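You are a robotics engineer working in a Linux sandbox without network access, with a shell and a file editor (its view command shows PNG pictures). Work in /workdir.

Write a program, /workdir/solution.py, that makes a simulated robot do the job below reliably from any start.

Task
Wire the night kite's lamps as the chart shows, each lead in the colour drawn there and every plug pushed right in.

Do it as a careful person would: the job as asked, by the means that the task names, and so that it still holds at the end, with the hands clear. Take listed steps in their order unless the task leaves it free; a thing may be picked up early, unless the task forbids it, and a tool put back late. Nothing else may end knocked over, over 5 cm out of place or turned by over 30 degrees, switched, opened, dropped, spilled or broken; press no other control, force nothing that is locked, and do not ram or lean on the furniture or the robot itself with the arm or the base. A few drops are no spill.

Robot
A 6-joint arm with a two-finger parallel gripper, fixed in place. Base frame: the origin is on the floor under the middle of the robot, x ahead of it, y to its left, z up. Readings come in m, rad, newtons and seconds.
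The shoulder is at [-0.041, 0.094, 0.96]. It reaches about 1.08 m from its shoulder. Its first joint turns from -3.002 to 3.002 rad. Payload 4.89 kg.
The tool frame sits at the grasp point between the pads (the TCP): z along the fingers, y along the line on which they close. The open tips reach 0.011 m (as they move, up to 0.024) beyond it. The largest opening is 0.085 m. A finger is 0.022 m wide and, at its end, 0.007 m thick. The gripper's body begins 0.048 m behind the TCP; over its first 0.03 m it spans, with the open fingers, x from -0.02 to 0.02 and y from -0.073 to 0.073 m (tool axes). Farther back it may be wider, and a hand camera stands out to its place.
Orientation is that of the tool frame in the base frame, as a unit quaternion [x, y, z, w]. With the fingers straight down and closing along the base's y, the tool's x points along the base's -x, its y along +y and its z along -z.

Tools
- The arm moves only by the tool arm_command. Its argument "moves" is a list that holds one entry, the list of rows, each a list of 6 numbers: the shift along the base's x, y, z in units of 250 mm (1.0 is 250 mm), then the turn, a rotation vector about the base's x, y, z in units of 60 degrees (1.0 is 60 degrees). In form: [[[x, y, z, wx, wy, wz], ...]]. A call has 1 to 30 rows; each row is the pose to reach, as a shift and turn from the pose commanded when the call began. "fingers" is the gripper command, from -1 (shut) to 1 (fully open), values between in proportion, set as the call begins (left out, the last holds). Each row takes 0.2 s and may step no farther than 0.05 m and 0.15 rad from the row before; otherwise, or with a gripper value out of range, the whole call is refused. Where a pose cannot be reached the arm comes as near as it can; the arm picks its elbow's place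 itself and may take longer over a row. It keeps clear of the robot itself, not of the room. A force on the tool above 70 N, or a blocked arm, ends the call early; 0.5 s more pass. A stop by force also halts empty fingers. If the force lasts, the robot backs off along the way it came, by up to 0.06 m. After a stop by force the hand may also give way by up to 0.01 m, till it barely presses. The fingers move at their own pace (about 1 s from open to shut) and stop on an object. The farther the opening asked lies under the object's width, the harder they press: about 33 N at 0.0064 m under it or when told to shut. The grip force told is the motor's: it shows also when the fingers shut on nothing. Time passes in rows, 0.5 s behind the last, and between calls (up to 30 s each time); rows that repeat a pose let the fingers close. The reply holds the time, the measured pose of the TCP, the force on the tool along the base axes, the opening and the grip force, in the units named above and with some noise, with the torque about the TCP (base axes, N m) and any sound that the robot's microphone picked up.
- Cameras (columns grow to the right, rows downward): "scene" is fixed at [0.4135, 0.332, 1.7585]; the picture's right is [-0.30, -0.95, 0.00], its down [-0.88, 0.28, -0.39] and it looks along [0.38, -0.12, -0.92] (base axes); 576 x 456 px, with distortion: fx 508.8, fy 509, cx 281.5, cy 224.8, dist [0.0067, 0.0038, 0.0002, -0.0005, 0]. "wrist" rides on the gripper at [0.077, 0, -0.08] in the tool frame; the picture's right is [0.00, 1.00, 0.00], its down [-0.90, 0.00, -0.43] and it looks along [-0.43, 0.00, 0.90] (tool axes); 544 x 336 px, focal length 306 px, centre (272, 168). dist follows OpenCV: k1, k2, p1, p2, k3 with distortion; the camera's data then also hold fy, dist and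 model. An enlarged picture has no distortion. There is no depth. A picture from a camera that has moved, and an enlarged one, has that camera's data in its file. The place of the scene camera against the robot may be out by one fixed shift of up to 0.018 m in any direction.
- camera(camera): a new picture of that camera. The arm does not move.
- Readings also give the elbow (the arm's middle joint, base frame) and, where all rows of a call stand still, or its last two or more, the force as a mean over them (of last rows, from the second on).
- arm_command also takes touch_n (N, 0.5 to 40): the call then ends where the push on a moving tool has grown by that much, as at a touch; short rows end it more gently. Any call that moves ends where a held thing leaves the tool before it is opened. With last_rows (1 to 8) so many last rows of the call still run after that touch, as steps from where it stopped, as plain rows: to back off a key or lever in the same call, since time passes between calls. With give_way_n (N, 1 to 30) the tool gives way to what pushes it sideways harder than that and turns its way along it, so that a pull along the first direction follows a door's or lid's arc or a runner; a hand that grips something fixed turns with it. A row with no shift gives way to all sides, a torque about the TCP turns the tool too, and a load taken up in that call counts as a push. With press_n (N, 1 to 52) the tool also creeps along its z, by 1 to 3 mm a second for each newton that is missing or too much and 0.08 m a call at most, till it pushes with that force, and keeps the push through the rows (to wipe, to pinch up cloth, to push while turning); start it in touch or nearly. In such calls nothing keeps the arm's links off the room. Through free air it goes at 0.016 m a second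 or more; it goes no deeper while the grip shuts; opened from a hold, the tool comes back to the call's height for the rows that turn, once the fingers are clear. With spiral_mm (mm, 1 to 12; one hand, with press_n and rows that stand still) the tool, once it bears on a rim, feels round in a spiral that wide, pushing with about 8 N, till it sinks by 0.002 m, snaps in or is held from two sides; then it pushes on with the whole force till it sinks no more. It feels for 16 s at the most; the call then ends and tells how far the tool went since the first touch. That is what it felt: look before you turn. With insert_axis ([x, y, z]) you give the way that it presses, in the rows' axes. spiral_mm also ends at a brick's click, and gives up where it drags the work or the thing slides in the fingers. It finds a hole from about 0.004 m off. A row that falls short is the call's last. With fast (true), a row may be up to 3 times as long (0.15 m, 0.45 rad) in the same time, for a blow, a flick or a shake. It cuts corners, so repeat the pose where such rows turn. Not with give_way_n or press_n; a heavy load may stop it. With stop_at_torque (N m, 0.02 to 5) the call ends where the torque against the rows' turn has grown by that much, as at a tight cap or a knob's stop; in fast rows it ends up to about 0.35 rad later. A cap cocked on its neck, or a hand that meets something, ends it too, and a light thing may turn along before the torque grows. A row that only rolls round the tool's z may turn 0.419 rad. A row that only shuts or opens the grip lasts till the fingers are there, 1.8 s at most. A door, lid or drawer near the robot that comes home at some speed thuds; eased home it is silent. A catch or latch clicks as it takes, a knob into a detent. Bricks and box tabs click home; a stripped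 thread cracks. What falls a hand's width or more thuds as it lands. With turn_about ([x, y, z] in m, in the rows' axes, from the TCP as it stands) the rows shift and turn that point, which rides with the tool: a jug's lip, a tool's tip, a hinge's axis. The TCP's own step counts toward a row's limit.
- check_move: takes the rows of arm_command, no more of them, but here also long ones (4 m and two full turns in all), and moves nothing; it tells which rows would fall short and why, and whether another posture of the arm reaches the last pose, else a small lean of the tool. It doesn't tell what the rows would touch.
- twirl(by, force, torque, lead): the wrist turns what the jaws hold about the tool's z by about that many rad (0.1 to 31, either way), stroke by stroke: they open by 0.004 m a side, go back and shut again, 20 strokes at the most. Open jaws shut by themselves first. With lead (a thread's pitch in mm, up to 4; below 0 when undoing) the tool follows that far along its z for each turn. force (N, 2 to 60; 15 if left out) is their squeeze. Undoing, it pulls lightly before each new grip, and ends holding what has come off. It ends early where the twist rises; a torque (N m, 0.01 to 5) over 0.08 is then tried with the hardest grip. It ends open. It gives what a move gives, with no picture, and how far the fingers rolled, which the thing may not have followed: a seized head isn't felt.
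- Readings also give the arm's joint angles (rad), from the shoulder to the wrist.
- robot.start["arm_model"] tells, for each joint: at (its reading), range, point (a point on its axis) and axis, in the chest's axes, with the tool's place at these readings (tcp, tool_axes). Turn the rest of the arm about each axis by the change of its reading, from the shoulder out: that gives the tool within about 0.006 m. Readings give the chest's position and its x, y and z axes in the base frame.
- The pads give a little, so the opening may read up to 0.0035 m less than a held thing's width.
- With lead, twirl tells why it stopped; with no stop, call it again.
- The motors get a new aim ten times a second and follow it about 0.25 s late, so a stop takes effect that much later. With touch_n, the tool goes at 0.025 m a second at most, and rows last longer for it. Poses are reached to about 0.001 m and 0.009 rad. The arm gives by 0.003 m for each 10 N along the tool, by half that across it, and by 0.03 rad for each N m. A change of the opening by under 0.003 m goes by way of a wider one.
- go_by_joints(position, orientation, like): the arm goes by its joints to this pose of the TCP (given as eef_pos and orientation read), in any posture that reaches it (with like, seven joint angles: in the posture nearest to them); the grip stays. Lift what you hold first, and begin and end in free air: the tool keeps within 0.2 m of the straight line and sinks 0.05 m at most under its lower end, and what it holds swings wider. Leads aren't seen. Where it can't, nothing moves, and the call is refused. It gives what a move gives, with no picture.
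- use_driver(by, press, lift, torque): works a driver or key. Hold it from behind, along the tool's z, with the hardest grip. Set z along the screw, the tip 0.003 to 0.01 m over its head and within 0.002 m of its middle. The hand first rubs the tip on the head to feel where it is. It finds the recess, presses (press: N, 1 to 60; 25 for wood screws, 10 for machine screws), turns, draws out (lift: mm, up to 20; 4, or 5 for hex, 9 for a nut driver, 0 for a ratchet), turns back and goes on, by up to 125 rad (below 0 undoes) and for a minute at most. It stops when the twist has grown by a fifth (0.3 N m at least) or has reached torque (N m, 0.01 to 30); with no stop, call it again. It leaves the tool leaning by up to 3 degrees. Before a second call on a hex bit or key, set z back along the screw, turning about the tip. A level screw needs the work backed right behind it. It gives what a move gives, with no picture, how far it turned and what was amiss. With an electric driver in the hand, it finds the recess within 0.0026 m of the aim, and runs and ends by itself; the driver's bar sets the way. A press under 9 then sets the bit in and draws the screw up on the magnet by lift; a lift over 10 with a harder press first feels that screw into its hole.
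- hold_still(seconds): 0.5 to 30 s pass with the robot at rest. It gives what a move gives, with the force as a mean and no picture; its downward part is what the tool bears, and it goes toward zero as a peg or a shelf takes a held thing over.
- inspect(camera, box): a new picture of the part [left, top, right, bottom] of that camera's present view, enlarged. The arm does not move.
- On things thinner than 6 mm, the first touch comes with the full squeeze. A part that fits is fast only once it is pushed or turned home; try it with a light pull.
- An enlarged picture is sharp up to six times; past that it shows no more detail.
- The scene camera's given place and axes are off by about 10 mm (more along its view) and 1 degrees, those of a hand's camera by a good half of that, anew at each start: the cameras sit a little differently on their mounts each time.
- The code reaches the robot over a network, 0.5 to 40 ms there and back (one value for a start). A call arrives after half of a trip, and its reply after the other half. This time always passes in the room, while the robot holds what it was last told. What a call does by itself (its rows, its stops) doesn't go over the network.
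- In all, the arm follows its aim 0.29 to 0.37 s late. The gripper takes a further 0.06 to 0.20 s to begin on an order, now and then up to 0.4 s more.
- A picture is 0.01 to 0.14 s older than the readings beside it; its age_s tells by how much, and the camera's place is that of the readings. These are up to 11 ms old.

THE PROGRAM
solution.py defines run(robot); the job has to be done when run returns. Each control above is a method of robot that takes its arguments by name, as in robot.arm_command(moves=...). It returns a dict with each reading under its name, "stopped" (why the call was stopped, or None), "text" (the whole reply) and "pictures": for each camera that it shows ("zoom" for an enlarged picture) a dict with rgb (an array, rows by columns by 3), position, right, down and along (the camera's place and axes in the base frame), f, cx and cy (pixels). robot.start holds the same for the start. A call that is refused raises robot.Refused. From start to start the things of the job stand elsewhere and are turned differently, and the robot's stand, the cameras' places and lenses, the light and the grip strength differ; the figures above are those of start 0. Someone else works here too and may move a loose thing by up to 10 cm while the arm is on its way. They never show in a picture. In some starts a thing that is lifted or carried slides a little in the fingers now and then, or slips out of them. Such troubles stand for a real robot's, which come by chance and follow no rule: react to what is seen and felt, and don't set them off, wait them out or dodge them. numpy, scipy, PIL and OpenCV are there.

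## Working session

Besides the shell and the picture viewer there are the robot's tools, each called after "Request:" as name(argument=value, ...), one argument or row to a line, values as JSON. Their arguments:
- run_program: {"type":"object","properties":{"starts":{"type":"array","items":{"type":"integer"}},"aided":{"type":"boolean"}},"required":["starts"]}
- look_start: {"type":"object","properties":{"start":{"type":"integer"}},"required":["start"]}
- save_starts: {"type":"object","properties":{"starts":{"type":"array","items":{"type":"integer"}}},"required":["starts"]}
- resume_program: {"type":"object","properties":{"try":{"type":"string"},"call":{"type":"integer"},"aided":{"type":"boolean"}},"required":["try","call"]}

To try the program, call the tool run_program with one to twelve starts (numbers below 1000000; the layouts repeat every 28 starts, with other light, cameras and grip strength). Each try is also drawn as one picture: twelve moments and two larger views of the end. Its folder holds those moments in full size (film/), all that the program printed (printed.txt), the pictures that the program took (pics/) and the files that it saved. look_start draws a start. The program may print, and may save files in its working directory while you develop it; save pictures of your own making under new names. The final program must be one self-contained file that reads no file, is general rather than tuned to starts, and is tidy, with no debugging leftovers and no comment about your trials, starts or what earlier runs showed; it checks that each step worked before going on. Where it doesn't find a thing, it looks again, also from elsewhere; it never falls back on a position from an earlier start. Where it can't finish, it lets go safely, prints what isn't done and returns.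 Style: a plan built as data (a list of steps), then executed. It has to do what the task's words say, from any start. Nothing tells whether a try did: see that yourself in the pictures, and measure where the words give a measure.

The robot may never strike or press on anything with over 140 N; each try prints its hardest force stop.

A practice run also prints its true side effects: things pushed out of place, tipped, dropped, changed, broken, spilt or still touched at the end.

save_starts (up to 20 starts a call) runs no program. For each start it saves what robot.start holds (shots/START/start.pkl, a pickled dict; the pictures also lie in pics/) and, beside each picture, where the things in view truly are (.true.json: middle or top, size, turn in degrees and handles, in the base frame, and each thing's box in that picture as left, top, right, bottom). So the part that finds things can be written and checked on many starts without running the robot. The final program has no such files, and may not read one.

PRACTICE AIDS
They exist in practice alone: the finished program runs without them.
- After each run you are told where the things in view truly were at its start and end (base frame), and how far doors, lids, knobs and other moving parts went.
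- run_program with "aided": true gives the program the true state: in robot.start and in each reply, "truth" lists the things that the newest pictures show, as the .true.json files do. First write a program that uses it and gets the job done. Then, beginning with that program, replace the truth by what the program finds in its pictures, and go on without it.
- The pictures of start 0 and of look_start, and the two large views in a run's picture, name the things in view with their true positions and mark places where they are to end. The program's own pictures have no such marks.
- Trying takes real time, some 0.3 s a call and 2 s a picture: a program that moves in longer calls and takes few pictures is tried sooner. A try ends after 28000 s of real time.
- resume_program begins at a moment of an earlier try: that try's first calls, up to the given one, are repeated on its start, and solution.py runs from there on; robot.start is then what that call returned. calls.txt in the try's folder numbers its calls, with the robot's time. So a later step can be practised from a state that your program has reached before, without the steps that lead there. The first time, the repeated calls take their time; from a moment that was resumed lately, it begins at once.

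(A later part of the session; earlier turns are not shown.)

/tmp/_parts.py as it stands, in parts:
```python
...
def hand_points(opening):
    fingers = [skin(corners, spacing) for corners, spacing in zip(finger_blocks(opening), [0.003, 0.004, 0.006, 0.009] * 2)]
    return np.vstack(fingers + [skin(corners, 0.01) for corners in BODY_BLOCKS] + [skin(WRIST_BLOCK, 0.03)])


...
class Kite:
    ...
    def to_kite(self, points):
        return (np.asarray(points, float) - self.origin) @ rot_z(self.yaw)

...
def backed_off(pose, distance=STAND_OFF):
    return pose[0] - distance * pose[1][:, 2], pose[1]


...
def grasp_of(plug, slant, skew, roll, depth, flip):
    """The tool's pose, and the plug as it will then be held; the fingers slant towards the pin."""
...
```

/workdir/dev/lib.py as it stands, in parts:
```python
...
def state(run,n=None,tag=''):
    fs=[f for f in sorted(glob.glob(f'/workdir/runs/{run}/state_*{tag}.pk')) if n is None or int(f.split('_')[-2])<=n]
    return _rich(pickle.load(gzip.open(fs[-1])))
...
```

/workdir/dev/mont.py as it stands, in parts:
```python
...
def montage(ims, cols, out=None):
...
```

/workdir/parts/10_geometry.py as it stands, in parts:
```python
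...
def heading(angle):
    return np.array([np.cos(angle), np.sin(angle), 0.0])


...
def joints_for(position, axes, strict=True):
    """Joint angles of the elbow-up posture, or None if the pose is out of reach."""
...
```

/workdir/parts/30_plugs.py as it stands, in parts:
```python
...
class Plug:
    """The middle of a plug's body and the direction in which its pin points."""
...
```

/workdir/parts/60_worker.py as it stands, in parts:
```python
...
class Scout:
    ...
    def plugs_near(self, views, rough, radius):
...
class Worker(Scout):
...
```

```bash
cd /workdir && cat dev/debug.py dev/lib.py dev/build.sh dev/rep.sh dev/d7.py dev/d9.py; cat parts/35_chart.py; ls runs
```

```text
# ======== DEV ONLY
import pickle, time, traceback, gzip, os
np.set_printoptions(precision=4, suppress=True, linewidth=170)
OPT = dict(snaps=True, give_up=6, resume=None, offset=None, grips=True)
#OPT#
_L = open("log.txt", "w"); _T0 = time.time()
def log(*a): print(*a, file=_L, flush=True)
def mm(v): return "[" + " ".join(f"{1000 * x:.1f}" for x in np.atleast_1d(v)) + "]"
class GiveUp(Exception): pass
class _Spy:
    def __init__(s, r): s.r, s.start, s.n, s.truth, s.t, s.np, s.W, s.Refused, s.troubles, s.busy = r, r.start, 0, [], 0, 0, None, r.Refused, 0, 0
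    def __getattr__(s, name):
        f = getattr(s.r, name)
        if not callable(f): return f
        def g(**k):
            t = time.time(); s.n += 1; out = f(**k); s.busy += time.time() - t
            if out.get("pictures"):
                s.np += 1; s.truth = out.get("truth") or []
                if isinstance(s.truth, dict): s.truth = s.truth.get("things", [])
            if "time" in out: s.t = out["time"]
            if name == "arm_command" and (out.get("heard") or out["stopped"] or "press_n" in k) and not (out.get("heard") == "snap" and "changed by as much" in str(out["stopped"])):
                st = str(out["stopped"]); st = st[11:17] + " touch" if "changed by as much" in st else st[:90]
                log(f"      #{s.n} heard={out.get('heard')} {st} F={out['contact_force']} w={out['gripper_width']}", out.get("the tool went since the first touch") if "press_n" in k else "")
            return out
        return g
    def true(s, plug):
        c = [np.array(t["centre"]) for t in s.truth if t["name"] == plug.colour + " plug"]
        c = min(c, key=lambda p: np.linalg.norm(p - plug.centre), default=None)
        return "err " + mm(plug.centre - c) if c is not None and np.linalg.norm(c - plug.centre) < 0.03 else "err ?"
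    def snap(s, tag, wide=False):
        if not OPT["snaps"]: return
        sc = s.scene; v = View(sc, sc["position"], camera_axes(sc)); k = s.W.world.kite
        p = v.project(k.to_base([0.02, 0, 0.03])); h = v.focal[0] * (0.42 if wide else 0.25) / v.depth(k.origin)
        box = [max(p[0] - 1.26 * h, 0), max(p[1] - h, 0), min(p[0] + 1.26 * h, v.size[0]), min(p[1] + h, v.size[1])]
        im = s.inspect(camera="scene", box=[int(b) for b in box])["pictures"]["zoom"]["rgb"]
        cv2.imwrite(f"snap_{s.n:03d}_{tag}.jpg", im[..., ::-1])
def _plain(x):
    if isinstance(x, (list, tuple, set)): return type(x)(_plain(y) for y in x)
    if type(x) is dict: return {k: _plain(v) for k, v in x.items()}
    if isinstance(x, View): return {"@": "View", **vars(x), "cache": {}}
    if isinstance(x, World): return {"@": "World", **{k: _plain(v) for k, v in vars(x).items() if k not in ("grid", "fittings")}}
    if isinstance(x, (Plug, Kite, Grasp, Chart)): return {"@": type(x).__name__, **_plain(vars(x))}
    return x
def _rich(x):
    if isinstance(x, (list, tuple, set)): return type(x)(_rich(y) for y in x)
    if type(x) is dict:
        d = {k: _rich(v) for k, v in x.items() if k != "@"}
        if "@" not in x: return d
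        c = globals()[x["@"]]; o = World(d["kite"]) if c is World else c.__new__(c); o.__dict__.update(d); return o
    return x
VIEWS = []
def dump(W, tag, extra=None):
    st = {k: v for k, v in vars(W).items() if k not in ("robot", "arm", "eyes")}
    with gzip.open(f"state_{W.robot.n:03d}_{tag}.pk", "wb", 1) as f:
        pickle.dump(_plain(dict(worker=st, aim=W.arm.aim, pose=W.arm.pose, opening=W.arm.opening, mount=W.eyes.mount_error, gains=W.eyes.gains, extra=extra, truth=W.robot.truth)), f)
def _pl(W, p): return f"{p.colour} {mm(W.world.kite.to_kite(p.centre))} az{np.degrees(bearing(p.axis)):.0f} el{np.degrees(np.arcsin(p.axis[2])):.0f} m{p.match:.2f}"
def _gr(g):
    h = g.held
    return f"phi{np.degrees(np.arctan2(h.axis[0], h.axis[2])):.0f} yaw{np.degrees(bearing(-g.pose[1][:, 0])):.0f} open{g.opening * 1000:.0f} cost{g.cost:.1f}"
def _wrap(name, before=None, after=None):
    f = getattr(Worker, name)
    def g(W, *a, **k):
        R = W.robot; R.W = W
        if before:
            r = before(W, *a, **k)
            if r is not None: log(f"#{R.n} t{R.t:.0f} r{time.time() - _T0:.0f} {name}", r)
        try: out = f(W, *a, **k)
        except Trouble as e:
            if not getattr(e, "told", 0):
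                e.told = 1; log(f"!! #{R.n} {name}: {e}"); R.troubles += 1
                if W.world: dump(W, "trouble", dict(args=a, views=VIEWS[-3:])); R.snap("trouble", True)
            raise
        if after:
            r = after(W, out, *a, **k)
            if r: log(f"   #{R.n} {name} ->", r)
        return out
    setattr(Worker, name, g)
_look = Eyes.look
def _look2(s, *a): v = _look(s, *a); VIEWS.append(v); del VIEWS[:-3]; return v
Eyes.look = _look2
_shoot = Eyes.shoot; META = {}
def _shoot2(s, *a): o = _shoot(s, *a); META[s.robot.n] = (o.tcp, o.opening); pickle.dump(META, open("shots.pk", "wb")); return o
Eyes.shoot = _shoot2
_cl = choose_layout
def choose_layout(*a):
    L = _cl(*a); log("   layout", L and f"{L.first} yaw{np.degrees(L.yaw):.0f} way{np.degrees(bearing(L.trailing.axis)):.0f} cost{L.cost:.1f}"); return L
def _wire(W, *a):
    if W.robot.troubles >= OPT["give_up"]: raise GiveUp
    dump(W, "wire"); return a
def _grip(W, socket, yaw):
    if OPT["grips"]:
        p = W.held.placed(W.arm.pose); v = W.eyes.look(p.centre, 0.065); e = W.robot.true(p)
        with gzip.open(f"grip_{W.robot.n:03d}.pk", "wb", 1) as f: pickle.dump(_plain((v, W.held, W.robot.truth, W.world.seated(socket, ""))), f)
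        log(f"   #{W.robot.n} in hand {e}")
    if OPT["offset"] is not None:
        o = OPT["offset"][len(W.world.plugged) % len(OPT["offset"])]; log("   offset", o)
        W.held.centre = W.held.centre + np.array(o) / 1000 @ W.arm.aim[1]
def _stand(W, o, s):
    return None if o is None else f"{s} rise {o * 1000:.1f} {W.robot.true(W.world.seated(s, W.world.plugged[s]))}"
def _others(W, near):
    W.robot.camera(camera="scene"); R = W.robot
    c = [np.array(t["centre"]) for t in R.truth if t["name"] == near.colour + " plug"]
    return min(c, key=lambda p: np.linalg.norm(p - near.centre), default=np.zeros(3))
def _hang(W, o, goal, *a, **k):
    if len(k.get("load", ())) and OPT.get("hang", 1):
        out = []
        for dt in (1.0, 0.5):
            W.robot.hold_still(seconds=dt); pose = W.arm.pose; h = W.held.placed(pose); tip = h.centre + hanging_tip(W.held, pose[1]) + PLUG_HALF * UP
            lean = bearing((tip - h.centre)); out.append(mm((_others(W, Plug(h.colour, tip, UP)) - tip) @ rot_z(lean)))
        return f"hang {h.colour} el{np.degrees(np.arcsin(h.axis[2])):.0f} " + " ".join(out)
_wrap("travel", None, _hang)
def _landed(W, o, *a):
    p = list(W.world.trailing.values())[-1]; R = W.robot
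    c = min([np.array(t["centre"]) for t in R.truth if t["name"] == p.colour + " plug"], key=lambda c: np.linalg.norm(c - p.centre), default=np.zeros(3))
    return "landed " + mm((c - p.centre) @ rot_z(bearing(p.axis)))
_wrap("plug_first_end", None, _landed); _wrap("find_trailing")
_wrap("wire", _wire)
_wrap("check", lambda W, *a: None if a else dump(W, "check") or "all")
_wrap("find_kite", None, lambda W, o: f"{mm(W.world.kite.origin)} mount {mm(W.eyes.mount_error)}")
_wrap("study_chart")
_wrap("survey", None, lambda W, o, *a: " ".join(p.colour[0] + mm(W.world.kite.to_kite(p.centre)[:2]) for p in o) or "nothing")
_wrap("look_closely", None, lambda W, o, r, *a: f"{_pl(W, o)} {W.robot.true(o)} moved along {mm((o.centre - r.centre) @ r.axis)} aside {mm(np.cross(r.axis, o.centre - r.centre)[2])} daz{np.degrees(wrap(bearing(o.axis) - bearing(r.axis))):.0f}")
_wrap("pick", None, lambda W, o, p, g: f"{_gr(g)} w{W.arm.opening} grip{W.arm.reading['grip_force']}")
_wrap("look_at_seat", None, lambda W, o, s: _stand(W, o, s) or s + " unseen")
_wrap("grasp_standing", lambda W, *a: a)
_wrap("push_home", _grip, lambda W, o, s, y: f"{s} yaw{np.degrees(y):.0f} off {mm(W.held.placed(W.arm.pose).centre - W.world.seated(s, '').centre)}")
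_wrap("let_go", None, lambda W, o, *a: W.robot.snap("letgo"))
_wrap("recover", lambda W: f"held={bool(W.held)} anchor={W.anchor} w={W.arm.opening}")
_wrap("unplug", lambda W, s: s); _wrap("put_aside", lambda W: ""); _wrap("put_back", lambda W: "")
for _n in ("hoist", "lay", "plug_second_end", "take_loose_lead", "park"): _wrap(_n)
_run = run
def run(robot):
    spy = _Spy(robot)
    spy.scene = robot.start["pictures"]["scene"] if not OPT["resume"] else spy.camera(camera="scene")["pictures"]["scene"]
    try:
        if OPT["resume"]:
            st = _rich(pickle.load(gzip.open(OPT["resume"])))
            spy.start = spy.hold_still(seconds=0.5); W = spy.W = Worker(spy); W.__dict__.update(st["worker"]); W.eyes.mount_error, W.eyes.gains = st["mount"], st["gains"]
            execute(make_plan(W, [("red", "POWER", "BATTERY"), ("white", "B", "right IN"), ("yellow", "C", "nose IN"), ("white", "A", "left IN"), ("green", "right OUT", "right tip IN"), ("green", "left OUT", "left tip IN")]), W)
        else: _run(spy)
    except GiveUp: print("gave up")
    except Exception: log(traceback.format_exc()); print(traceback.format_exc()[-400:])
    spy.snap("end")
    log("END real", round(time.time() - _T0), "in calls", round(spy.busy), "sim", spy.t, "plugged", len(spy.W.world.plugged), "troubles", spy.troubles)
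import glob,pickle,json,sys,time
sys.path.insert(0,'/workdir/dev')
from mont import montage
src=''.join(open(f).read() for f in sorted(glob.glob('/workdir/parts/*.py')))
open('/tmp/_parts.py','w').write(src)
exec(compile(src,'/tmp/_parts.py','exec'))
np.set_printoptions(precision=4,suppress=True,linewidth=150)
STARTS=(0,9,11,15,16,23,25)
def load(s):
    d=pickle.load(open(f'/workdir/runs/012_start{s}/data.pkl','rb'))
    e=Eyes.__new__(Eyes); e.mount_error=d['mount']; e.gains=np.ones(3); e.gains=white_balance(e.view(Shot(**d['cal'][0])))
    return d,e,Kite(*d['kite'])
def truth(s):
    t=json.load(open(f'/workdir/shots/{s%28}/pics/000_scene.true.json'))
    return t['things']

def draw_plug(im,v,p,col=(255,0,255),k=1):
    side=unit(np.cross(p.axis,p.centre-v.position))
    pts=[p.at(s)+r*side for s,r in [(.013,.0065),(-.013,.0065),(-.013,-.0065),(.013,-.0065),(.013,0),(.023,0),(.013,0)]]
    cv2.polylines(im,[np.int32(((v.project(np.array(pts))+.5)*k-.5)*16)],True,col,1,cv2.LINE_AA,4)
def load13(s):
    d=pickle.load(open(f'/workdir/runs/013_start{s}/data.pkl','rb'))
    e=Eyes.__new__(Eyes); e.mount_error=d['mount']; e.gains=np.ones(3); e.gains=white_balance(e.view(Shot(**d['cal'][0])))
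    return d,e,Kite(*d['kite'])
import gzip,os,re
_d=open('/workdir/dev/debug.py').read(); exec(_d[_d.index('def _rich'):_d.index('VIEWS = []')])
def state(run,n=None,tag=''):
    fs=[f for f in sorted(glob.glob(f'/workdir/runs/{run}/state_*{tag}.pk')) if n is None or int(f.split('_')[-2])<=n]
    return _rich(pickle.load(gzip.open(fs[-1])))
class Run:
    """views of a run's pictures, by call number"""
    def __init__(s,run):
        s.run=run; st=state(run); s.e=Eyes.__new__(Eyes); s.e.mount_error,s.e.gains=st['mount'],st['gains']; s.kite=st['worker']['world'].kite
        s.log=open(f'/workdir/runs/{run}/log.txt').read(); s.meta={}
        f=f'/workdir/runs/{run}/shots.pk'
        if os.path.exists(f): s.meta=pickle.load(open(f,'rb'))
        else:
            f=sorted(glob.glob(f'/workdir/runs/{run}/grip_*'))[0]; v=_rich(pickle.load(gzip.open(f)))[0]; p=s.pic(int(f[-6:-3]))
            s.off=v.tool[0]-(np.array(p['position'])-camera_axes(p)@CAMERA_AXES.T@CAMERA_AT)
    def pic(s,n):
        ns=[int(l.split()[0]) for l in open(f'/workdir/runs/{s.run}/calls.txt') if l.split()[-1] in('inspect','camera')]
        fs=sorted(glob.glob(f'/workdir/runs/{s.run}/pics/*.png'),key=lambda f:int(os.path.basename(f).split('_')[0]))[2:]; assert len(fs)==len(ns),(len(fs),len(ns))
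        f=fs[ns.index(n)]; p=json.load(open(f[:-3]+'json')); p['rgb']=cv2.imread(f)[...,::-1]; return p
    def view(s,n,opening=.021):
        p=s.pic(n)
        if s.meta: return s.e.view(Shot(p,*s.meta[n]))
        return s.e.view(Shot(p,np.array(p['position'])-camera_axes(p)@CAMERA_AXES.T@CAMERA_AT+s.off,opening))
#!/bin/bash
# build.sh            -> final;   build.sh dev ["OPT.update(...)"] -> with debug wrapper
cd /workdir; cat parts/*.py > solution.py
if [ "$1" = dev ]; then python3 - "$2" <<'P'
import sys
open('solution.py','a').write(open('dev/debug.py').read().replace('#OPT#',sys.argv[1]))
P
fi
python3 -m py_compile solution.py && wc -l solution.py
#!/bin/bash
# brief report: troubles, odd sounds, slips, landings
for d in /workdir/runs/$1_start*; do echo "== $(basename $d)"; python3 - $d <<'P'
import sys,re
L=open(sys.argv[1]+'/log.txt').read().splitlines(); land=[]; cur=''
for l in L:
    if ' wire (' in l: cur=l.split('wire ')[1].replace("'","")
    m=re.search(r'in hand err \[(.*)\]',l)
    if m and max(abs(float(x)) for x in m[1].split())>2.2: print(l[:100],cur)
    m=re.search(r'el(-?\d+) .*moved along \[(.*?)\] aside \[(.*?)\] daz(-?\d+)',l)
    if m and (abs(float(m[2]))>25 or abs(float(m[3]))>25 or abs(int(m[4]))>45): print(l[:150],cur)
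    m=re.search(r'rise (\S+)',l)
    if l.startswith('!!'): print(l[:150],cur)
    elif 'heard=' in l and not re.search('heard=snap None',l) or 'unplug' in l or 'grasp_standing' in l or l.startswith('END') or 'unseen' in l or (m and abs(float(m[1]))>.9) or 'Error' in l or 'put_back' in l: print(l[:190])
print('relocations',sum('put_aside' in l for l in L))
P
done
exec(open('/workdir/dev/lib.py').read())
def setup(s):
    d,e,k=load13(s); k=e.calibrate([Shot(**x) for x in d['cal']],k)
    w=Worker.__new__(Worker); w.world=World(k); w.eyes=e
    w.world.chart=np.float32(find_chart(e.view(Shot(**d['chart'][0])),k).height_at(w.world.grid))
    sh=[Shot(**x) for x in d['survey']]
    v=e.view(Shot({**sh[0].picture,'rgb':np.vstack([np.hstack([x.picture['rgb'] for x in r]) for r in (sh[:2],sh[2:])])},sh[0].tcp,sh[0].opening))
    w.view_from_afar=lambda *a,**k:True; e.look_wide=lambda:v
    t=time.time(); w.survey(); print(s,'survey',round(time.time()-t,2),[(p.colour[0],round(p.match,2),int(w.world.lies_free(p,w.lying))) for p in w.lying])
    return w
def worldpic(W,plugs=()):
    im=np.zeros(W.fittings.shape+(3,),np.uint8); im[W.table]=(60,100,140); im[W.fittings>0]=(120,40,30); im[W.fittings>.005]=90; im[W.chart>0]=170
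    for c,col in zip(COLOURS,[(0,0,255),(0,255,255),(255,255,255),(0,200,0)]): im[W.loose[c]]=col
    for p in plugs: cv2.line(im,tuple(int(x) for x in W.cell(p.centre)[::-1]),tuple(int(x) for x in W.cell(p.at(.03))[::-1]),(255,0,255),1)
    return im[::-1,::-1].copy()
if __name__=='__main__':
    ims=[]
    for s in (11,13,20,25):
        w=setup(s); W=w.world; ims.append(worldpic(W,w.lying))
        t=time.time(); gs=[choose_grasp(W.obstacles(p),p,limit=14) for p in w.lying]; print(' grasp',round(time.time()-t,2),[g and round(g.cost,1) for g in gs])
        g=[g for g in gs if g][0]
        for c,*ends in [('red', 'POWER', 'BATTERY'), ('white', 'B', 'right IN'),('yellow', 'C', 'nose IN'), ('white', 'A', 'left IN'), ('green', 'right OUT', 'right tip IN'), ('green', 'left OUT', 'left tip IN')]:
            g.held.colour=c; t=time.time(); L=choose_layout(W,g.held,ends)
            print('  ',c,L and (L.first,round(np.degrees(L.yaw)),round(np.degrees(L.way)),round(L.cost,1)),round(time.time()-t,1))
            for x in ends: W.plugged[x]=c
            W.arches.add(tuple(ends))
    montage(ims,2,'v/a.png')
__name__='x'
exec(open('/workdir/dev/d7.py').read().replace("w.survey();","w.lying=sum([w.survey(c) for c in COLOURS],[]);"))
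w=setup(20); W=w.world
for p in w.lying:
    o=W.obstacles(p); g=choose_grasp(o,p,limit=14); g2=choose_grasp(o,p,to_insert=False,limit=30)
    print(p.colour,p.centre,round(np.degrees(bearing(p.axis))),g and round(g.cost,1),g2 and round(g2.cost,1))
cv2.imwrite('v/a.png',worldpic(W,w.lying))
import json
far=[]
for s in range(28):
    t=[x for x in truth(s) if 'plug' in x['name'] or 'lead' in x['name']]
    d={}
    for x in t:
        if 'plug' in x['name']: d.setdefault((x['name'][0],x['centre'][1]>np.mean([y['centre'][1] for y in t])),[]).append(np.hypot(x['centre'][0]-.06,x['centre'][1]))
    far.append(round(max(min(v) for v in d.values()),3))
print(far)


# ---------------------------------------------------------------- the chart

CARD_WIDTH, CARD_HEIGHT, CARD_LEAN = 0.426, 0.304, np.radians(30)
DRAWING_SCALE, DRAWING_ORIGIN = 0.805, 0.124


@dataclass
class Chart:
    """A folded card, placed by the middle of its front foot."""
    foot: np.ndarray
    yaw: float

    def drawn(self, plan):
        """Where points of the kite's plan are drawn on the card."""
        plan = np.asarray(plan, float) * DRAWING_SCALE
        up, left = plan[..., 0] + DRAWING_ORIGIN, plan[..., 1]
        return np.stack([up * np.sin(CARD_LEAN), left, up * np.cos(CARD_LEAN)], -1) @ rot_z(self.yaw).T + self.foot

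    def height_at(self, points):
        local = (points - self.foot) @ rot_z(self.yaw)
        half = CARD_HEIGHT * np.sin(CARD_LEAN)
        slope = np.clip(half - np.abs(local[..., 0] - half), 0, None) / np.tan(CARD_LEAN)
        return slope * (np.abs(local[..., 1]) < CARD_WIDTH / 2)


def find_chart(view, kite):
    """The chart's pose from the pale blue sail that is drawn on it, or None."""
    r, _, b = np.moveaxis(cv2.GaussianBlur(view.rgb.astype(np.float32), (0, 0), 0.7) * view.gains, 2, 0)
    pale = cv2.morphologyEx(np.uint8((b > 1.11 * r) & (b < 1.9 * r) & (r > 70)), cv2.MORPH_CLOSE, np.ones((9, 9)))
    outlines = cv2.findContours(pale, cv2.RETR_EXTERNAL, cv2.CHAIN_APPROX_NONE)[0]
    for outline in sorted(outlines, key=cv2.contourArea, reverse=True)[:3]:
        if cv2.contourArea(outline) < 2000:
            break
        corners = cv2.minEnclosingTriangle(outline.astype(np.float32))[1].reshape(3, 2)

        def misfit(values):
            drawn = view.project(Chart(np.r_[values[:2], kite.table], values[2]).drawn(SAIL))
            return (drawn - corners[np.linalg.norm(drawn[:, None] - corners, axis=2).argmin(1)]).ravel()

        guess = view.on_plane(corners.mean(0), kite.table + 0.09) - 0.05 * heading(kite.yaw)
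        fit = least_squares(misfit, [*guess[:2], kite.yaw], x_scale=0.01)
        if np.abs(fit.fun).max() < 0.015 * view.focal[0]:
            return Chart(np.r_[fit.x[:2], kite.table], fit.x[2])
    return None


def read_chart(view, chart):
    """The drawn leads as (colour, socket, socket), or None if the drawing can't be made out."""
    step = 0.001
    xs, ys = np.arange(-0.13, 0.17, step), np.arange(-0.25, 0.25, step)
    card = chart.drawn(plane_grid(xs, ys, 0)[..., :2])
    inside = cv2.fillPoly(np.zeros(card.shape[:2], np.uint8), [np.int32((SAIL - [xs[0], ys[0]])[:, ::-1] / step)], 1)
    inks = {colour: view.sample(colour_map(view, colour), card) for colour in COLOURS}
    light = (view.sample(view.rgb.astype(np.float32), card) * view.gains).min(2)
    inks["white"] = ramp(light / np.median(light[inside == 0]), 0.7, 0.9) * cv2.erode(inside, np.ones((7, 7)))
    dots = {name: tuple(np.int32(np.round((np.array(place) - [xs[0], ys[0]]) / step))) for name, place in SOCKETS.items()}
    spots = {colour: cv2.dilate(cv2.GaussianBlur(ink, (0, 0), 2), np.ones((3, 3))) for colour, ink in inks.items()}
    leads = []
    for colour in COLOURS:
        names = [name for name, dot in dots.items() if spots[colour][dot] >= max(0.4, *(spot[dot] for spot in spots.values()))]
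        for gap in range(1, 10):
            labels = ndimage.label(cv2.dilate(np.uint8(inks[colour] > 0.4), disc(gap)))[0]
            groups = [[name for name in names if labels[dots[name]] == label] for label in {labels[dots[name]] for name in names}]
            if all(len(group) == 2 for group in groups):
                leads += [(colour, *group) for group in groups]
                break
    return leads if 2 * len(leads) == len(SOCKETS) else None
003_start0
004_start0
005_start0
006_start0
007_start0
008_start0
009_start0
010_start0
011_start0
012_start0
012_start11
012_start15
012_start16
012_start23
012_start25
012_start9
013_start11
013_start13
013_start20
013_start25
014_start13
015_start11
015_start13
016_start13
017_start11
017_start13
018_start0
018_start20
018_start21
018_start6
019_start0
019_start20
019_start21
019_start6
```

```bash
cd /workdir && cat runs/019_start0/log.txt | cut -c1-170 | tail -40; ls runs/019_start0 | grep -v pics | tr '\n' ' '; echo; cat runs/019_start6/log.txt | cut -c1-170 | tail -50; ls runs/019_start6 | tr '\n' ' '
```

```text
   #287 survey -> g[194.8 -250.6] g[31.9 -209.5]
   #291 look_closely -> green [194.2 -251.6 6.5] az-50 el0 m0.92 err ? moved along [0.4] aside [-1.1] daz0
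   #296 pick -> phi45 yaw130 open25 cost1.8 w0.0128 grip32.3
   layout left OUT yaw-10 way68 cost14.6
   #303 travel -> hang green el-90 [6.9 -436.5 -17.9] [6.9 -436.5 -17.9]
   #305 in hand err ?
   #306 push_home -> left OUT yaw-10 off [0.6 -0.3 -0.4]
   #309 plug_first_end -> landed [-387.7 -96.8 29.0]
   #313 look_closely -> green [3.5 226.5 12.1] az104 el-25 m0.88 err ? moved along [-38.9] aside [-17.1] daz37
   #318 pick -> phi40 yaw-76 open25 cost5.1 w0.0128 grip32.9
   #320 in hand err ?
   #321 push_home -> left tip IN yaw-70 off [0.4 1.0 -0.6]
   #329 look_at_seat -> left tip IN rise 0.7 err ?
#329 t686 r1022 check all
   #333 look_at_seat -> POWER rise 0.0 err [-0.2 0.2 0.0]
   #334 look_at_seat -> B rise 0.0 err [-0.0 0.2 0.0]
   #335 look_at_seat -> C rise 0.2 err [0.0 0.2 0.0]
   #336 look_at_seat -> BATTERY rise 0.0 err [-0.1 -0.0 0.0]
   #337 look_at_seat -> nose IN rise -0.2 err [-0.1 0.4 0.0]
   #339 look_at_seat -> left OUT rise 0.2 err ?
   #343 look_at_seat -> left tip IN rise 0.7 err ?
   #345 look_at_seat -> right IN rise 0.4 err [0.1 0.0 0.0]
   #348 look_at_seat -> right OUT rise 0.2 err [0.3 0.0 0.0]
   #349 look_at_seat -> right tip IN rise -0.2 err [0.4 -0.0 0.0]
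#350 t709 r1055 wire ('white', 'A', 'left IN')
   #355 survey -> w[102.3 223.1] w[137.5 246.2] w[-99.0 -179.1] w[-69.1 -129.5] w[-91.9 -15.4]
   #367 look_closely -> white [102.9 222.2 6.5] az-55 el-0 m0.87 err [0.3 -0.3 0.0] moved along [1.0] aside [0.0] daz1
!! #367 take_loose_lead: the white plug can't be grasped
#368 t739 r1112 recover held=False anchor=None w=0.0246
#371 t746 r1115 wire ('white', 'A', 'left IN')
   #376 survey -> w[102.5 223.0] w[137.5 246.1] w[-99.0 -178.9]
   #388 look_closely -> white [138.0 245.8 6.5] az-54 el-0 m0.87 err [0.3 0.4 0.0] moved along [0.5] aside [0.2] daz1
!! #388 take_loose_lead: the white plug can't be grasped
#389 t775 r1160 recover held=False anchor=None w=0.0249
#392 t782 r1163 wire ('white', 'A', 'left IN')
   #397 survey -> w[102.5 223.0] w[137.5 246.0] w[-98.8 -178.7]
   #409 look_closely -> white [103.1 222.4 6.5] az-55 el-0 m0.87 err [0.4 -0.1 0.0] moved along [0.7] aside [0.1] daz1
!! #409 take_loose_lead: the white plug can't be grasped
#410 t812 r1210 recover held=False anchor=None w=0.0246
END real 1214 in calls 987 sim 819.5 plugged 10 troubles 6
calls.txt film film.png grip_039.pk grip_055.pk grip_139.pk grip_156.pk grip_186.pk grip_203.pk grip_232.pk grip_248.pk grip_305.pk grip_320.pk log.txt printed.txt shots.pk snap_043_letgo.jpg snap_059_letgo.jpg snap_078_trouble.jpg snap_081_letgo.jpg snap_099_trouble.jpg snap_102_letgo.jpg snap_112_trouble.jpg snap_115_letgo.jpg snap_144_letgo.jpg snap_160_letgo.jpg snap_190_letgo.jpg snap_207_letgo.jpg snap_236_letgo.jpg snap_252_letgo.jpg snap_282_letgo.jpg snap_309_letgo.jpg snap_324_letgo.jpg snap_368_trouble.jpg snap_371_letgo.jpg snap_389_trouble.jpg snap_392_letgo.jpg snap_410_trouble.jpg snap_413_letgo.jpg snap_414_end.jpg solution.py state_017_wire.pk state_060_wire.pk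 state_077_trouble.pk state_081_wire.pk state_098_trouble.pk state_102_wire.pk state_111_trouble.pk state_115_wire.pk state_163_wire.pk state_208_wire.pk state_257_wire.pk state_329_check.pk state_350_wire.pk state_367_trouble.pk state_371_wire.pk state_388_trouble.pk state_392_wire.pk state_409_trouble.pk 
   #233 travel -> hang green el-90 [7.2 7.2 6.7] [7.2 7.2 6.7]
   #235 in hand err [0.1 0.3 0.0]
   #236 push_home -> right OUT yaw20 off [-0.2 0.1 -0.5]
   #239 plug_first_end -> landed [-4.1 18.0 5.6]
   #243 look_closely -> green [82.8 -186.5 11.4] az-52 el-28 m0.91 err [0.3 -0.2 -0.7] moved along [-3.7] aside [18.0] daz-22
   #248 pick -> phi40 yaw128 open25 cost5.0 w0.0128 grip24.9
   #251 in hand err [-0.4 0.4 -0.4]
   #252 push_home -> right tip IN yaw70 off [-0.3 0.1 -0.8]
   #258 look_at_seat -> right tip IN rise -0.2 err [0.5 -0.3 0.4]
#258 t574 r815 wire ('green', 'left OUT', 'left tip IN')
   #263 survey -> g[50.2 216.9] g[91.5 210.0] g[-88.4 -177.7]
   #267 look_closely -> green [51.1 215.5 6.5] az-99 el0 m0.93 err ? moved along [1.3] aside [1.1] daz-0
   #272 pick -> phi49 yaw111 open37 cost6.6 w0.0127 grip25.1
   layout left OUT yaw-20 way60 cost11.5
   #279 travel -> hang green el-90 [56.1 -426.7 -17.9] [56.1 -426.7 -17.9]
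   #281 in hand err ?
   #282 push_home -> left OUT yaw-20 off [0.3 -0.1 3.4]
   #285 plug_first_end -> landed [-372.9 -126.3 28.6]
   #289 look_closely -> green [30.9 238.1 11.6] az91 el-27 m0.91 err ? moved along [-14.0] aside [-19.6] daz31
   #294 pick -> phi40 yaw-89 open25 cost4.5 w0.013 grip24.9
   #297 in hand err ?
   #298 push_home -> left tip IN yaw-80 off [0.0 0.0 -0.3]
   #306 look_at_seat -> left tip IN rise 0.6 err ?
#306 t678 r997 check all
   #308 look_at_seat -> POWER rise 0.0 err [-0.2 0.0 0.4]
   #309 look_at_seat -> A rise 0.2 err [-0.1 0.0 0.4]
   #310 look_at_seat -> B rise -0.2 err [0.0 0.0 0.4]
   #311 look_at_seat -> BATTERY rise -0.2 err [-0.0 -0.2 0.4]
   #313 look_at_seat -> left IN rise 0.4 err [-0.3 -0.2 0.4]
   #316 look_at_seat -> left OUT rise 0.4 err ?
   #318 look_at_seat -> left tip IN rise 0.4 err ?
   #320 look_at_seat -> right IN rise 0.0 err [0.2 -0.2 0.4]
   #323 look_at_seat -> right OUT rise 0.0 err [0.3 -0.2 0.4]
   #324 look_at_seat -> right tip IN rise 0.2 err [0.5 -0.3 0.4]
#325 t698 r1028 wire ('yellow', 'C', 'nose IN')
   #330 survey -> y[-87.4 253.0] y[-63.8 267.3]
   #334 look_closely -> yellow [-85.5 252.0 6.5] az-59 el0 m0.89 err [-0.3 -0.2 -0.6] moved along [1.8] aside [1.1] daz-0
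!! #334 take_loose_lead: the yellow plug can't be grasped
#335 t712 r1058 recover held=False anchor=None w=0.0246
#338 t719 r1062 wire ('yellow', 'C', 'nose IN')
   #343 survey -> y[-64.4 267.7] y[-88.0 253.3]
   #347 look_closely -> yellow [-61.9 266.2 6.5] az-66 el0 m0.92 err [0.3 -0.0 -0.6] moved along [2.5] aside [1.7] daz-0
!! #347 take_loose_lead: the yellow plug can't be grasped
#348 t740 r1101 recover held=False anchor=None w=0.0247
#351 t747 r1105 wire ('yellow', 'C', 'nose IN')
   #356 survey -> y[-87.5 253.1] y[-63.9 267.3]
   #360 look_closely -> yellow [-85.6 252.1 6.5] az-59 el0 m0.88 err [-0.4 -0.2 -0.6] moved along [1.9] aside [1.1] daz-0
!! #360 take_loose_lead: the yellow plug can't be grasped
#361 t766 r1134 recover held=False anchor=None w=0.0246
END real 1138 in calls 935 sim 773.5 plugged 10 troubles 6
calls.txt film film.png grip_039.pk grip_056.pk grip_107.pk grip_124.pk grip_190.pk grip_206.pk grip_235.pk grip_251.pk grip_281.pk grip_297.pk log.txt pics printed.txt shots.pk snap_043_letgo.jpg snap_060_letgo.jpg snap_085_letgo.jpg snap_111_letgo.jpg snap_128_letgo.jpg snap_139_trouble.jpg snap_142_letgo.jpg snap_152_trouble.jpg snap_155_letgo.jpg snap_165_trouble.jpg snap_168_letgo.jpg snap_194_letgo.jpg snap_210_letgo.jpg snap_239_letgo.jpg snap_255_letgo.jpg snap_285_letgo.jpg snap_301_letgo.jpg snap_335_trouble.jpg snap_338_letgo.jpg snap_348_trouble.jpg snap_351_letgo.jpg snap_361_trouble.jpg snap_364_letgo.jpg snap_365_end.jpg solution.py state_017_wire.pk state_061_wire.pk state_129_wire.pk state_138_trouble.pk state_142_wire.pk state_151_trouble.pk state_155_wire.pk state_164_trouble.pk state_168_wire.pk state_211_wire.pk state_258_wire.pk state_306_check.pk state_325_wire.pk state_334_trouble.pk state_338_wire.pk state_347_trouble.pk state_351_wire.pk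 state_360_trouble.pk 
```

```bash
cd /workdir && cat runs/019_start20/log.txt | cut -c1-150 | sed -n 1,75p; cat dev/mont.py; nproc; free -g
```

```text
   #14 find_kite -> [681.1 330.0 739.9] mount [1.8 -0.4 5.4 -1.1 -1.0 -2.6]
#17 t29 r35 wire ('white', 'B', 'right IN')
   #22 survey -> w[-6.6 -200.1] w[35.4 -200.2] w[81.6 354.1] w[118.7 373.7] w[-94.1 -190.8] w[-68.8 -129.7]
   #26 look_closely -> white [-6.8 -199.2 6.5] az90 el0 m0.86 err [-0.2 -0.2 0.4] moved along [0.9] aside [0.3] daz1
   #31 pick -> phi40 yaw-90 open25 cost0.0 w0.0128 grip28.6
   layout B yaw-40 way-75 cost3.4
   #37 travel -> hang white el-90 [6.3 -15.9 -1.2] [6.4 -14.5 -2.2]
   #39 in hand err [-0.2 -0.0 -0.2]
   #40 push_home -> B yaw-40 off [0.1 -0.2 -0.7]
   #43 plug_first_end -> landed [-52.1 130.3 5.6]
!! #47 look_closely: the white plug is not where it was expected
   #53 survey -> w[81.4 353.9] w[118.3 373.9] w[118.5 79.9] w[-95.0 -186.7]
   #57 look_closely -> white [65.7 96.3 9.2] az112 el-6 m0.85 err [-0.0 0.2 1.1] moved along [24.7] aside [49.6] daz13
   #62 pick -> phi40 yaw-50 open33 cost7.1 w0.013 grip28.1
   #65 in hand err [0.1 2.4 0.4]
   #66 push_home -> right IN yaw80 off [0.5 0.7 0.6]
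   #70 look_at_seat -> right IN rise -0.4 err [-0.1 1.1 -0.6]
#70 t157 r241 wire ('white', 'A', 'left IN')
   #75 survey -> w[81.3 354.4] w[118.5 373.9]
   #79 look_closely -> white [80.6 354.2 6.5] az-62 el0 m0.86 err [0.4 0.0 0.4] moved along [-0.2] aside [-0.7] daz-1
   #84 pick -> phi-130 yaw-82 open33 cost4.4 w0.0127 grip28.8
#84 t182 r270 put_aside 
   #93 travel -> hang white el0 [5.7 -10.3 4.4] [5.7 -10.3 4.4]
   #102 survey -> w[131.9 366.8] w[-116.5 300.6] w[-94.7 -189.2] w[-90.5 -178.7] w[-69.7 -129.6]
   #106 look_closely -> white [131.0 367.6 6.5] az7 el0 m0.91 err [0.9 0.3 -0.6] moved along [-0.7] aside [0.9] daz-1
   #111 pick -> phi40 yaw-173 open25 cost1.0 w0.0126 grip28.9
   layout A yaw-80 way-38 cost8.1
   #120 travel -> hang white el-90 [1.1 -2.2 -3.9] [2.4 -0.4 -3.9]
   #122 in hand err [-0.1 0.6 -0.9]
   #123 push_home -> A yaw-80 off [-0.1 0.3 -1.0]
   #126 plug_first_end -> landed [-18.9 39.2 5.6]
!! #130 look_closely: the white plug is not where it was expected
   #136 survey -> w[179.0 13.6] w[-90.4 -178.5] w[-69.8 -129.7]
   #140 look_closely -> white [177.2 14.4 8.5] az42 el-5 m0.88 err [0.3 0.1 0.4] moved along [-0.8] aside [1.9] daz-1
   #146 pick -> phi40 yaw-138 open25 cost4.7 w0.0127 grip29.0
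   #149 in hand err [0.2 0.2 -0.8]
   #150 push_home -> left IN yaw-80 off [-0.1 0.2 -0.2]
   #154 look_at_seat -> left IN rise -0.2 err [0.2 0.1 0.4]
#154 t408 r1584 wire ('yellow', 'C', 'nose IN')
   #159 survey -> y[67.6 201.5] y[25.7 199.9]
   #163 look_closely -> yellow [25.1 199.5 6.5] az-88 el0 m0.91 err [-0.4 0.5 0.3] moved along [0.4] aside [-0.6] daz0
   #168 pick -> phi40 yaw122 open37 cost4.0 w0.0126 grip28.8
   layout nose IN yaw-80 way-68 cost9.1
   #176 travel -> hang yellow el-90 [-0.3 2.0 -9.7] [1.5 0.7 -9.7]
   #178 in hand err [-0.4 -0.5 4.6]
   #179 push_home -> nose IN yaw-80 off [0.1 0.5 3.9]
   #182 plug_first_end -> landed [0.3 -2.3 0.6]
   #186 look_closely -> yellow [158.6 -163.8 6.5] az-75 el0 m0.89 err [0.3 -0.2 -0.7] moved along [0.5] aside [-2.1] daz-8
   #191 pick -> phi45 yaw105 open25 cost7.9 w0.0129 grip28.8
   #194 in hand err [0.4 -0.0 -0.8]
   #195 push_home -> C yaw90 off [0.1 0.1 -0.6]
   #199 look_at_seat -> C rise -0.2 err [-0.0 0.0 0.4]
#199 t514 r1690 wire ('red', 'POWER', 'BATTERY')
   #204 survey -> r[106.2 -244.3] r[147.4 -236.5]
   #208 look_closely -> red [106.0 -242.0 6.5] az100 el0 m0.89 err [0.6 -0.2 0.3] moved along [2.4] aside [-0.2] daz0
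   #213 pick -> phi40 yaw-80 open25 cost0.0 w0.0129 grip28.5
   layout POWER yaw90 way82 cost11.4
   #221 travel -> hang red el-90 [4.5 1.6 -1.1] [4.5 1.6 -1.1]
   #223 in hand err [-0.6 0.4 -1.2]
   #224 push_home -> POWER yaw90 off [0.0 -0.2 -0.7]
   #227 plug_first_end -> landed [4.9 4.7 0.6]
   #231 look_closely -> red [19.0 227.1 6.5] az95 el0 m0.90 err [0.5 0.1 -0.7] moved along [5.1] aside [4.2] daz13
   #236 pick -> phi45 yaw-85 open25 cost3.2 w0.013 grip28.7
   #239 in hand err [0.0 -0.3 0.0]
   #240 push_home -> BATTERY yaw0 off [-0.0 -0.2 -0.5]
   #244 look_at_seat -> BATTERY rise 0.2 err [0.1 0.2 0.4]
#244 t617 r1790 wire ('green', 'right OUT', 'right tip IN')
   #249 survey -> g[104.4 190.0] g[146.3 193.2] g[-1.7 -298.7] g[40.0 -310.5]
   #253 look_closely -> green [-1.0 -296.4 6.5] az70 el0 m0.93 err [0.5 0.6 -0.6] moved along [2.4] aside [0.1] daz0
   #259 pick -> phi40 yaw-110 open25 cost0.0 w0.0126 grip29.1
   layout right OUT yaw20 way-23 cost6.6
   #266 travel -> hang green el-90 [5.4 3.2 6.1] [5.4 3.2 6.1]
   #268 in hand err [-0.5 -0.3 -0.9]
   #269 push_home -> right OUT yaw20 off [0.1 -0.3 -0.7]
   #272 plug_first_end -> landed [4.6 15.1 5.6]
import sys, cv2, numpy as np
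def montage(ims, cols, out=None):
    h=max(i.shape[0] for i in ims); w=max(i.shape[1] for i in ims)
    rows=(len(ims)+cols-1)//cols
    M=np.zeros((rows*h,cols*w,3),np.uint8)
    for k,i in enumerate(ims):
        if i.ndim==2: i=np.dstack([i]*3)
        M[k//cols*h:k//cols*h+i.shape[0],k%cols*w:k%cols*w+i.shape[1]]=i
    if out: cv2.imwrite(out,M)
    return M
if __name__=='__main__':
    montage([cv2.imread(f) for f in sys.argv[3:]],int(sys.argv[2]),sys.argv[1])
2
               total        used        free      shared  buff/cache   available
Mem:               3           0           3           0           0           3
Swap:              0           0           0
```

```bash
cd /workdir && sed -n 80,156p runs/019_start20/calls.txt | awk '{printf "%s:%s:%s ", $1,$2,$NF} END {print ""}'; head -3 runs/019_start20/calls.txt; ls -l --time-style=full-iso runs/019_start20/ | grep -E "snap|state|grip" | awk '{print $7, $9}' | sort | head -30; cat runs/019_start20/log.txt | tail -1
```

```text
80:177.8:arm_command 81:177.8:inspect 82:179.1:arm_command 83:180.7:arm_command 84:182.4:arm_command 85:188.1:arm_command 86:196.0:arm_command 87:200.7:arm_command 88:205.7:arm_command 89:211.2:arm_command 90:212.7:hold_still 91:212.7:camera 92:213.7:hold_still 93:213.7:camera 94:219.6:arm_command 95:221.1:arm_command 96:223.5:arm_command 97:223.6:inspect 98:230.2:arm_command 99:230.2:inspect 100:230.2:inspect 101:230.3:inspect 102:230.3:inspect 103:239.8:arm_command 104:239.8:inspect 105:242.7:arm_command 106:242.7:inspect 107:249.1:arm_command 108:249.1:inspect 109:250.4:arm_command 110:252.1:arm_command 111:253.5:arm_command 112:259.6:arm_command 113:266.9:arm_command 114:271.3:arm_command 115:276.2:arm_command 116:281.9:arm_command 117:283.4:hold_still 118:283.4:camera 119:284.4:hold_still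 120:284.4:camera 121:290.3:arm_command 122:290.3:inspect 123:293.5:arm_command 124:295.0:arm_command 125:297.4:arm_command 126:297.5:inspect 127:300.1:arm_command 128:300.1:inspect 129:304.6:arm_command 130:304.6:inspect 131:334.6:inspect 132:337.9:arm_command 133:337.9:inspect 134:337.9:inspect 135:337.9:inspect 136:337.9:inspect 137:343.2:arm_command 138:343.3:inspect 139:347.7:arm_command 140:347.8:inspect 141:384.4:arm_command 142:385.5:arm_command 143:385.5:inspect 144:386.7:arm_command 145:388.4:arm_command 146:389.9:arm_command 147:395.0:arm_command 148:400.3:arm_command 149:400.3:inspect 150:403.6:arm_command 151:405.1:arm_command 152:407.6:arm_command 153:407.6:inspect 154:407.6:inspect 155:411.8:arm_command 156:411.8:inspect 
1 0.0 s camera
2 0.1 s camera
3 4.7 s arm_command
17:46:58.468626738 state_017_wire.pk
17:48:12.600629293 grip_039.pk
17:48:27.992629824 snap_043_letgo.jpg
17:48:41.188630278 state_047_trouble.pk
17:48:43.432630356 snap_048_trouble.jpg
17:50:15.884633542 grip_065.pk
17:50:24.249891390 snap_069_letgo.jpg
17:50:24.676633845 state_070_wire.pk
17:52:15.928637679 snap_097_letgo.jpg
17:54:11.896641676 grip_122.pk
17:54:27.583201165 snap_126_letgo.jpg
17:58:15.592650075 state_130_trouble.pk
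17:58:31.521729701 snap_131_trouble.jpg
18:12:40.448679881 grip_149.pk
18:12:47.054379507 snap_153_letgo.jpg
18:12:47.500680125 state_154_wire.pk
18:13:43.172682043 grip_178.pk
18:13:49.588682264 snap_182_letgo.jpg
18:14:22.988683415 grip_194.pk
18:14:32.425408596 snap_198_letgo.jpg
18:14:32.964683759 state_199_wire.pk
18:15:28.560685675 grip_223.pk
18:15:40.015583284 snap_227_letgo.jpg
18:16:06.988687000 grip_239.pk
18:16:12.676687196 snap_243_letgo.jpg
18:16:13.204687214 state_244_wire.pk
18:17:05.380689012 grip_268.pk
18:17:11.896689237 snap_272_letgo.jpg
18:17:46.792690439 grip_285.pk
18:17:53.419207445 snap_289_letgo.jpg
END real 2080 in calls 900 sim 922.9 plugged 12 troubles 2
```

```bash
cd /workdir && python3 dev/mont.py v/a.png 2 runs/019_start0/snap_410_trouble.jpg runs/019_start6/snap_361_trouble.jpg runs/019_start6/snap_060_letgo.jpg runs/019_start6/snap_085_letgo.jpg
```

```text
(no output)
```

View /workdir/v/a.png

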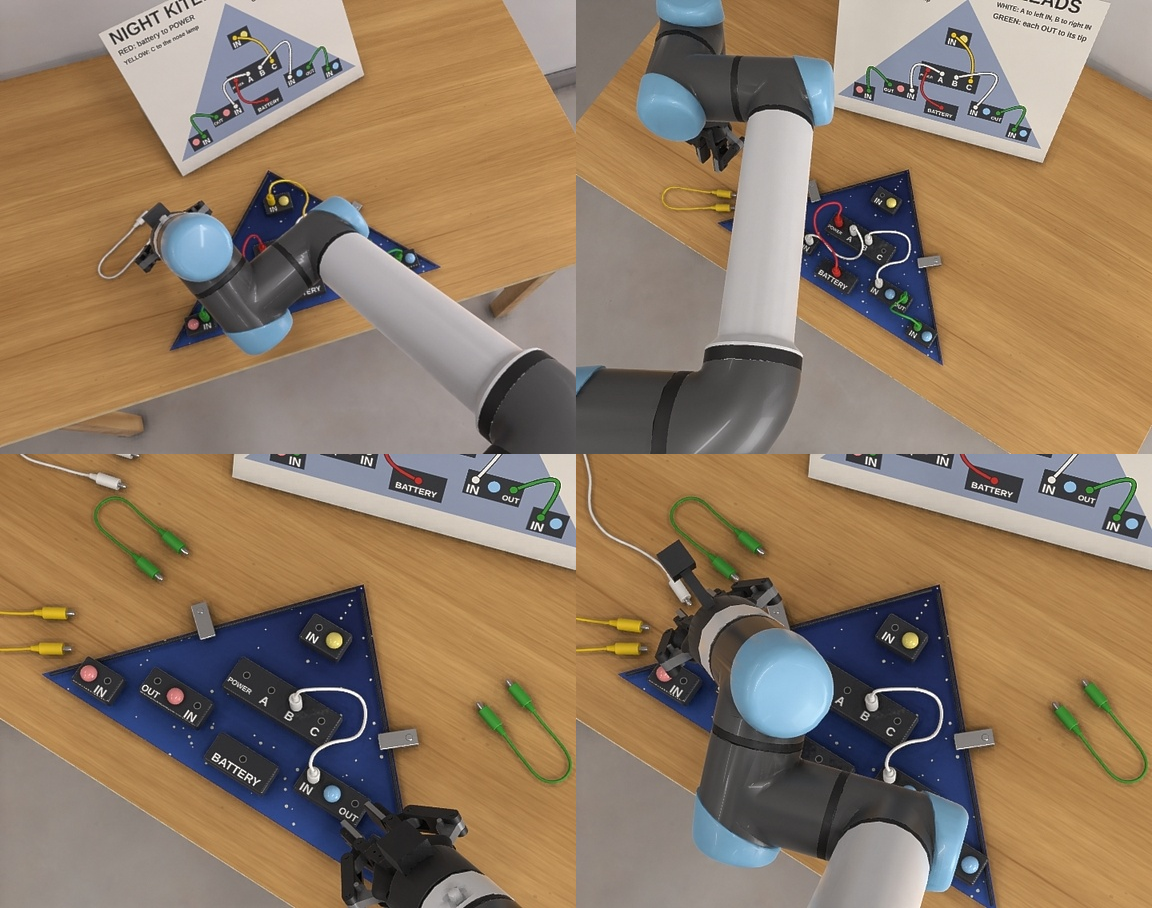

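```bash
cd /workdir && cat > dev/e1.py <<'E'
exec(open('/workdir/dev/lib.py').read())
import cProfile,pstats
st=state('019_start20',130,'trouble'); w=Worker.__new__(Worker); w.__dict__.update(st['worker']); W=w.world
rough,radius=st['extra']['args'][:2]; views=st['extra']['views'][-2:]
print(W.kite.to_kite(rough.centre),radius)
pr=cProfile.Profile(); pr.enable(); t=time.time()
print(len(w.plugs_near(views,rough,radius)), time.time()-t)
pr.disable(); pstats.Stats(pr).sort_stats('cumtime').print_stats(10)
montage([v.rgb[...,::-1] for v in views],2,'v/a.png')
E
timeout 500 python3 dev/e1.py 2>&1 | tail -25
```

```text
[ 0.1613 -0.1072  0.0065] 0.07
0 183.721782207489
         700855 function calls (700777 primitive calls) in 183.722 seconds

   Ordered by: cumulative time
   List reduced from 258 to 10 due to restriction <10>

   ncalls  tottime  percall  cumtime  percall filename:lineno(function)
        1    0.033    0.033  183.722  183.722 /tmp/_parts.py:1327(plugs_near)
     1047   28.778    0.027  183.009    0.175 /tmp/_parts.py:464(search_plug)
     2094   63.811    0.030  149.276    0.071 /tmp/_parts.py:400(plug_match)
     2116    0.030    0.000   83.673    0.040 /tmp/_parts.py:161(sample)
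     2116   69.837    0.033   69.837    0.033 /tmp/_parts.py:149(project)
     2116    0.115    0.000   13.806    0.007 /tmp/_parts.py:169(sample_pixels)
     2116    7.955    0.004    7.955    0.004 {remap}
   190902    3.780    0.000    3.780    0.000 {built-in method numpy.array}
```

View /workdir/v/a.png

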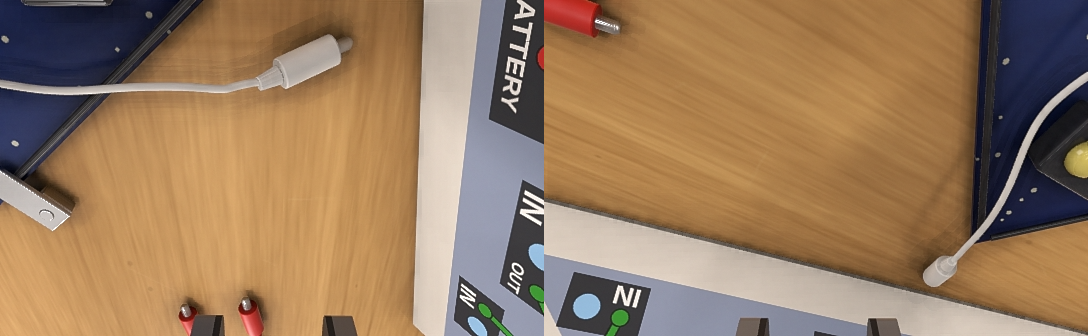

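```bash
cd /workdir && cp -r parts parts_old/v019 && cat > dev/e2.py <<'E'
exec(open('/workdir/dev/lib.py').read())
# best reach per relative angle for families of grasps (kinematics + table only)
def lowest(pose,o): return (pose[0]+hand_points(round(o,3))@pose[1].T)[:,2].min()-0.74
def ok(r,az,slant,skew,roll,depth,flip,gap):
    p=Plug('white',np.array([.06,0,.7465])+r*heading(.6),heading(.6+az))
    pose,held=grasp_of(p,*np.radians([slant,skew,roll]),depth,flip)
    return joints_for(*pose) is not None and joints_for(*backed_off(pose)) is not None and lowest(pose,gap+abs(skew)*.0004)>0.0005
fam={'old':(range(50,140,10),range(-30,31,10),[0]),'slant':([35,40,50,60,90,120,130,140,145],range(-30,31,15),[0]),
 'skew45':([35,40,50,60,90,120,130,140,145],range(-45,46,15),[0]),'roll':([35,40,50,60,90,120,130,140,145],range(-30,31,15),[0,-10,10])}
for name,(sl,sk,ro) in fam.items():
    out=[]
    for az in range(-180,180,30):
        best=0.85;arg=None
        for a,b,c,f in product(sl,sk,ro,(1,-1)):
            while ok(best+.01,np.radians(az),a,b,c,0.0028 if c else .0053,f,.02): best+=.01;arg=(a,b,c)
        out.append(f"{az}:{best:.2f}{arg if az in(-90,90) else ''}")
    print(name,' '.join(out))
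E
timeout 550 python3 dev/e2.py
```

```text
old -180:1.06 -150:1.06 -120:1.04 -90:0.98(50, 30, 0) -60:1.03 -30:1.06 0:1.06 30:1.06 60:1.04 90:0.98(50, -30, 0) 120:1.03 150:1.06
slant -180:1.08 -150:1.08 -120:1.06 -90:1.00(145, -30, 0) -60:1.05 -30:1.08 0:1.08 30:1.08 60:1.06 90:1.00(35, -30, 0) 120:1.05 150:1.08
skew45 -180:1.08 -150:1.08 -120:1.07 -90:1.03(140, -45, 0) -60:1.07 -30:1.08 0:1.08 30:1.08 60:1.07 90:1.03(35, -45, 0) 120:1.07 150:1.08
roll -180:1.08 -150:1.08 -120:1.07 -90:1.01(120, -30, 10) -60:1.06 -30:1.08 0:1.08 30:1.08 60:1.07 90:1.01(35, -30, -10) 120:1.06 150:1.08
```

```bash
cd /workdir && sed -n 13,18p runs/019_start21/calls.txt; ls runs/019_start21/pics | head -24 | grep png | tr '\n' ' '; python3 - <<'E'
import sys; sys.path.insert(0,'dev')
import glob,cv2,os
from mont import montage
fs=sorted(glob.glob('runs/019_start21/pics/*.png'),key=lambda f:int(os.path.basename(f).split('_')[0]))
montage([cv2.imread(f) for f in fs[10:12]],2,'v/a.png')
E
```

```text
13 22.6 s arm_command
14 22.6 s camera
15 28.3 s arm_command
16 28.3 s camera
17 28.4 s inspect
18 31.2 s arm_command
000_scene.png 000_wrist.png 001_wrist.png 002_scene.png 004_wrist.png 007_wrist.png 010_wrist.png 012_wrist.png 015_wrist.png 017_wrist.png 020_wrist.png 021_zoom.png 
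```

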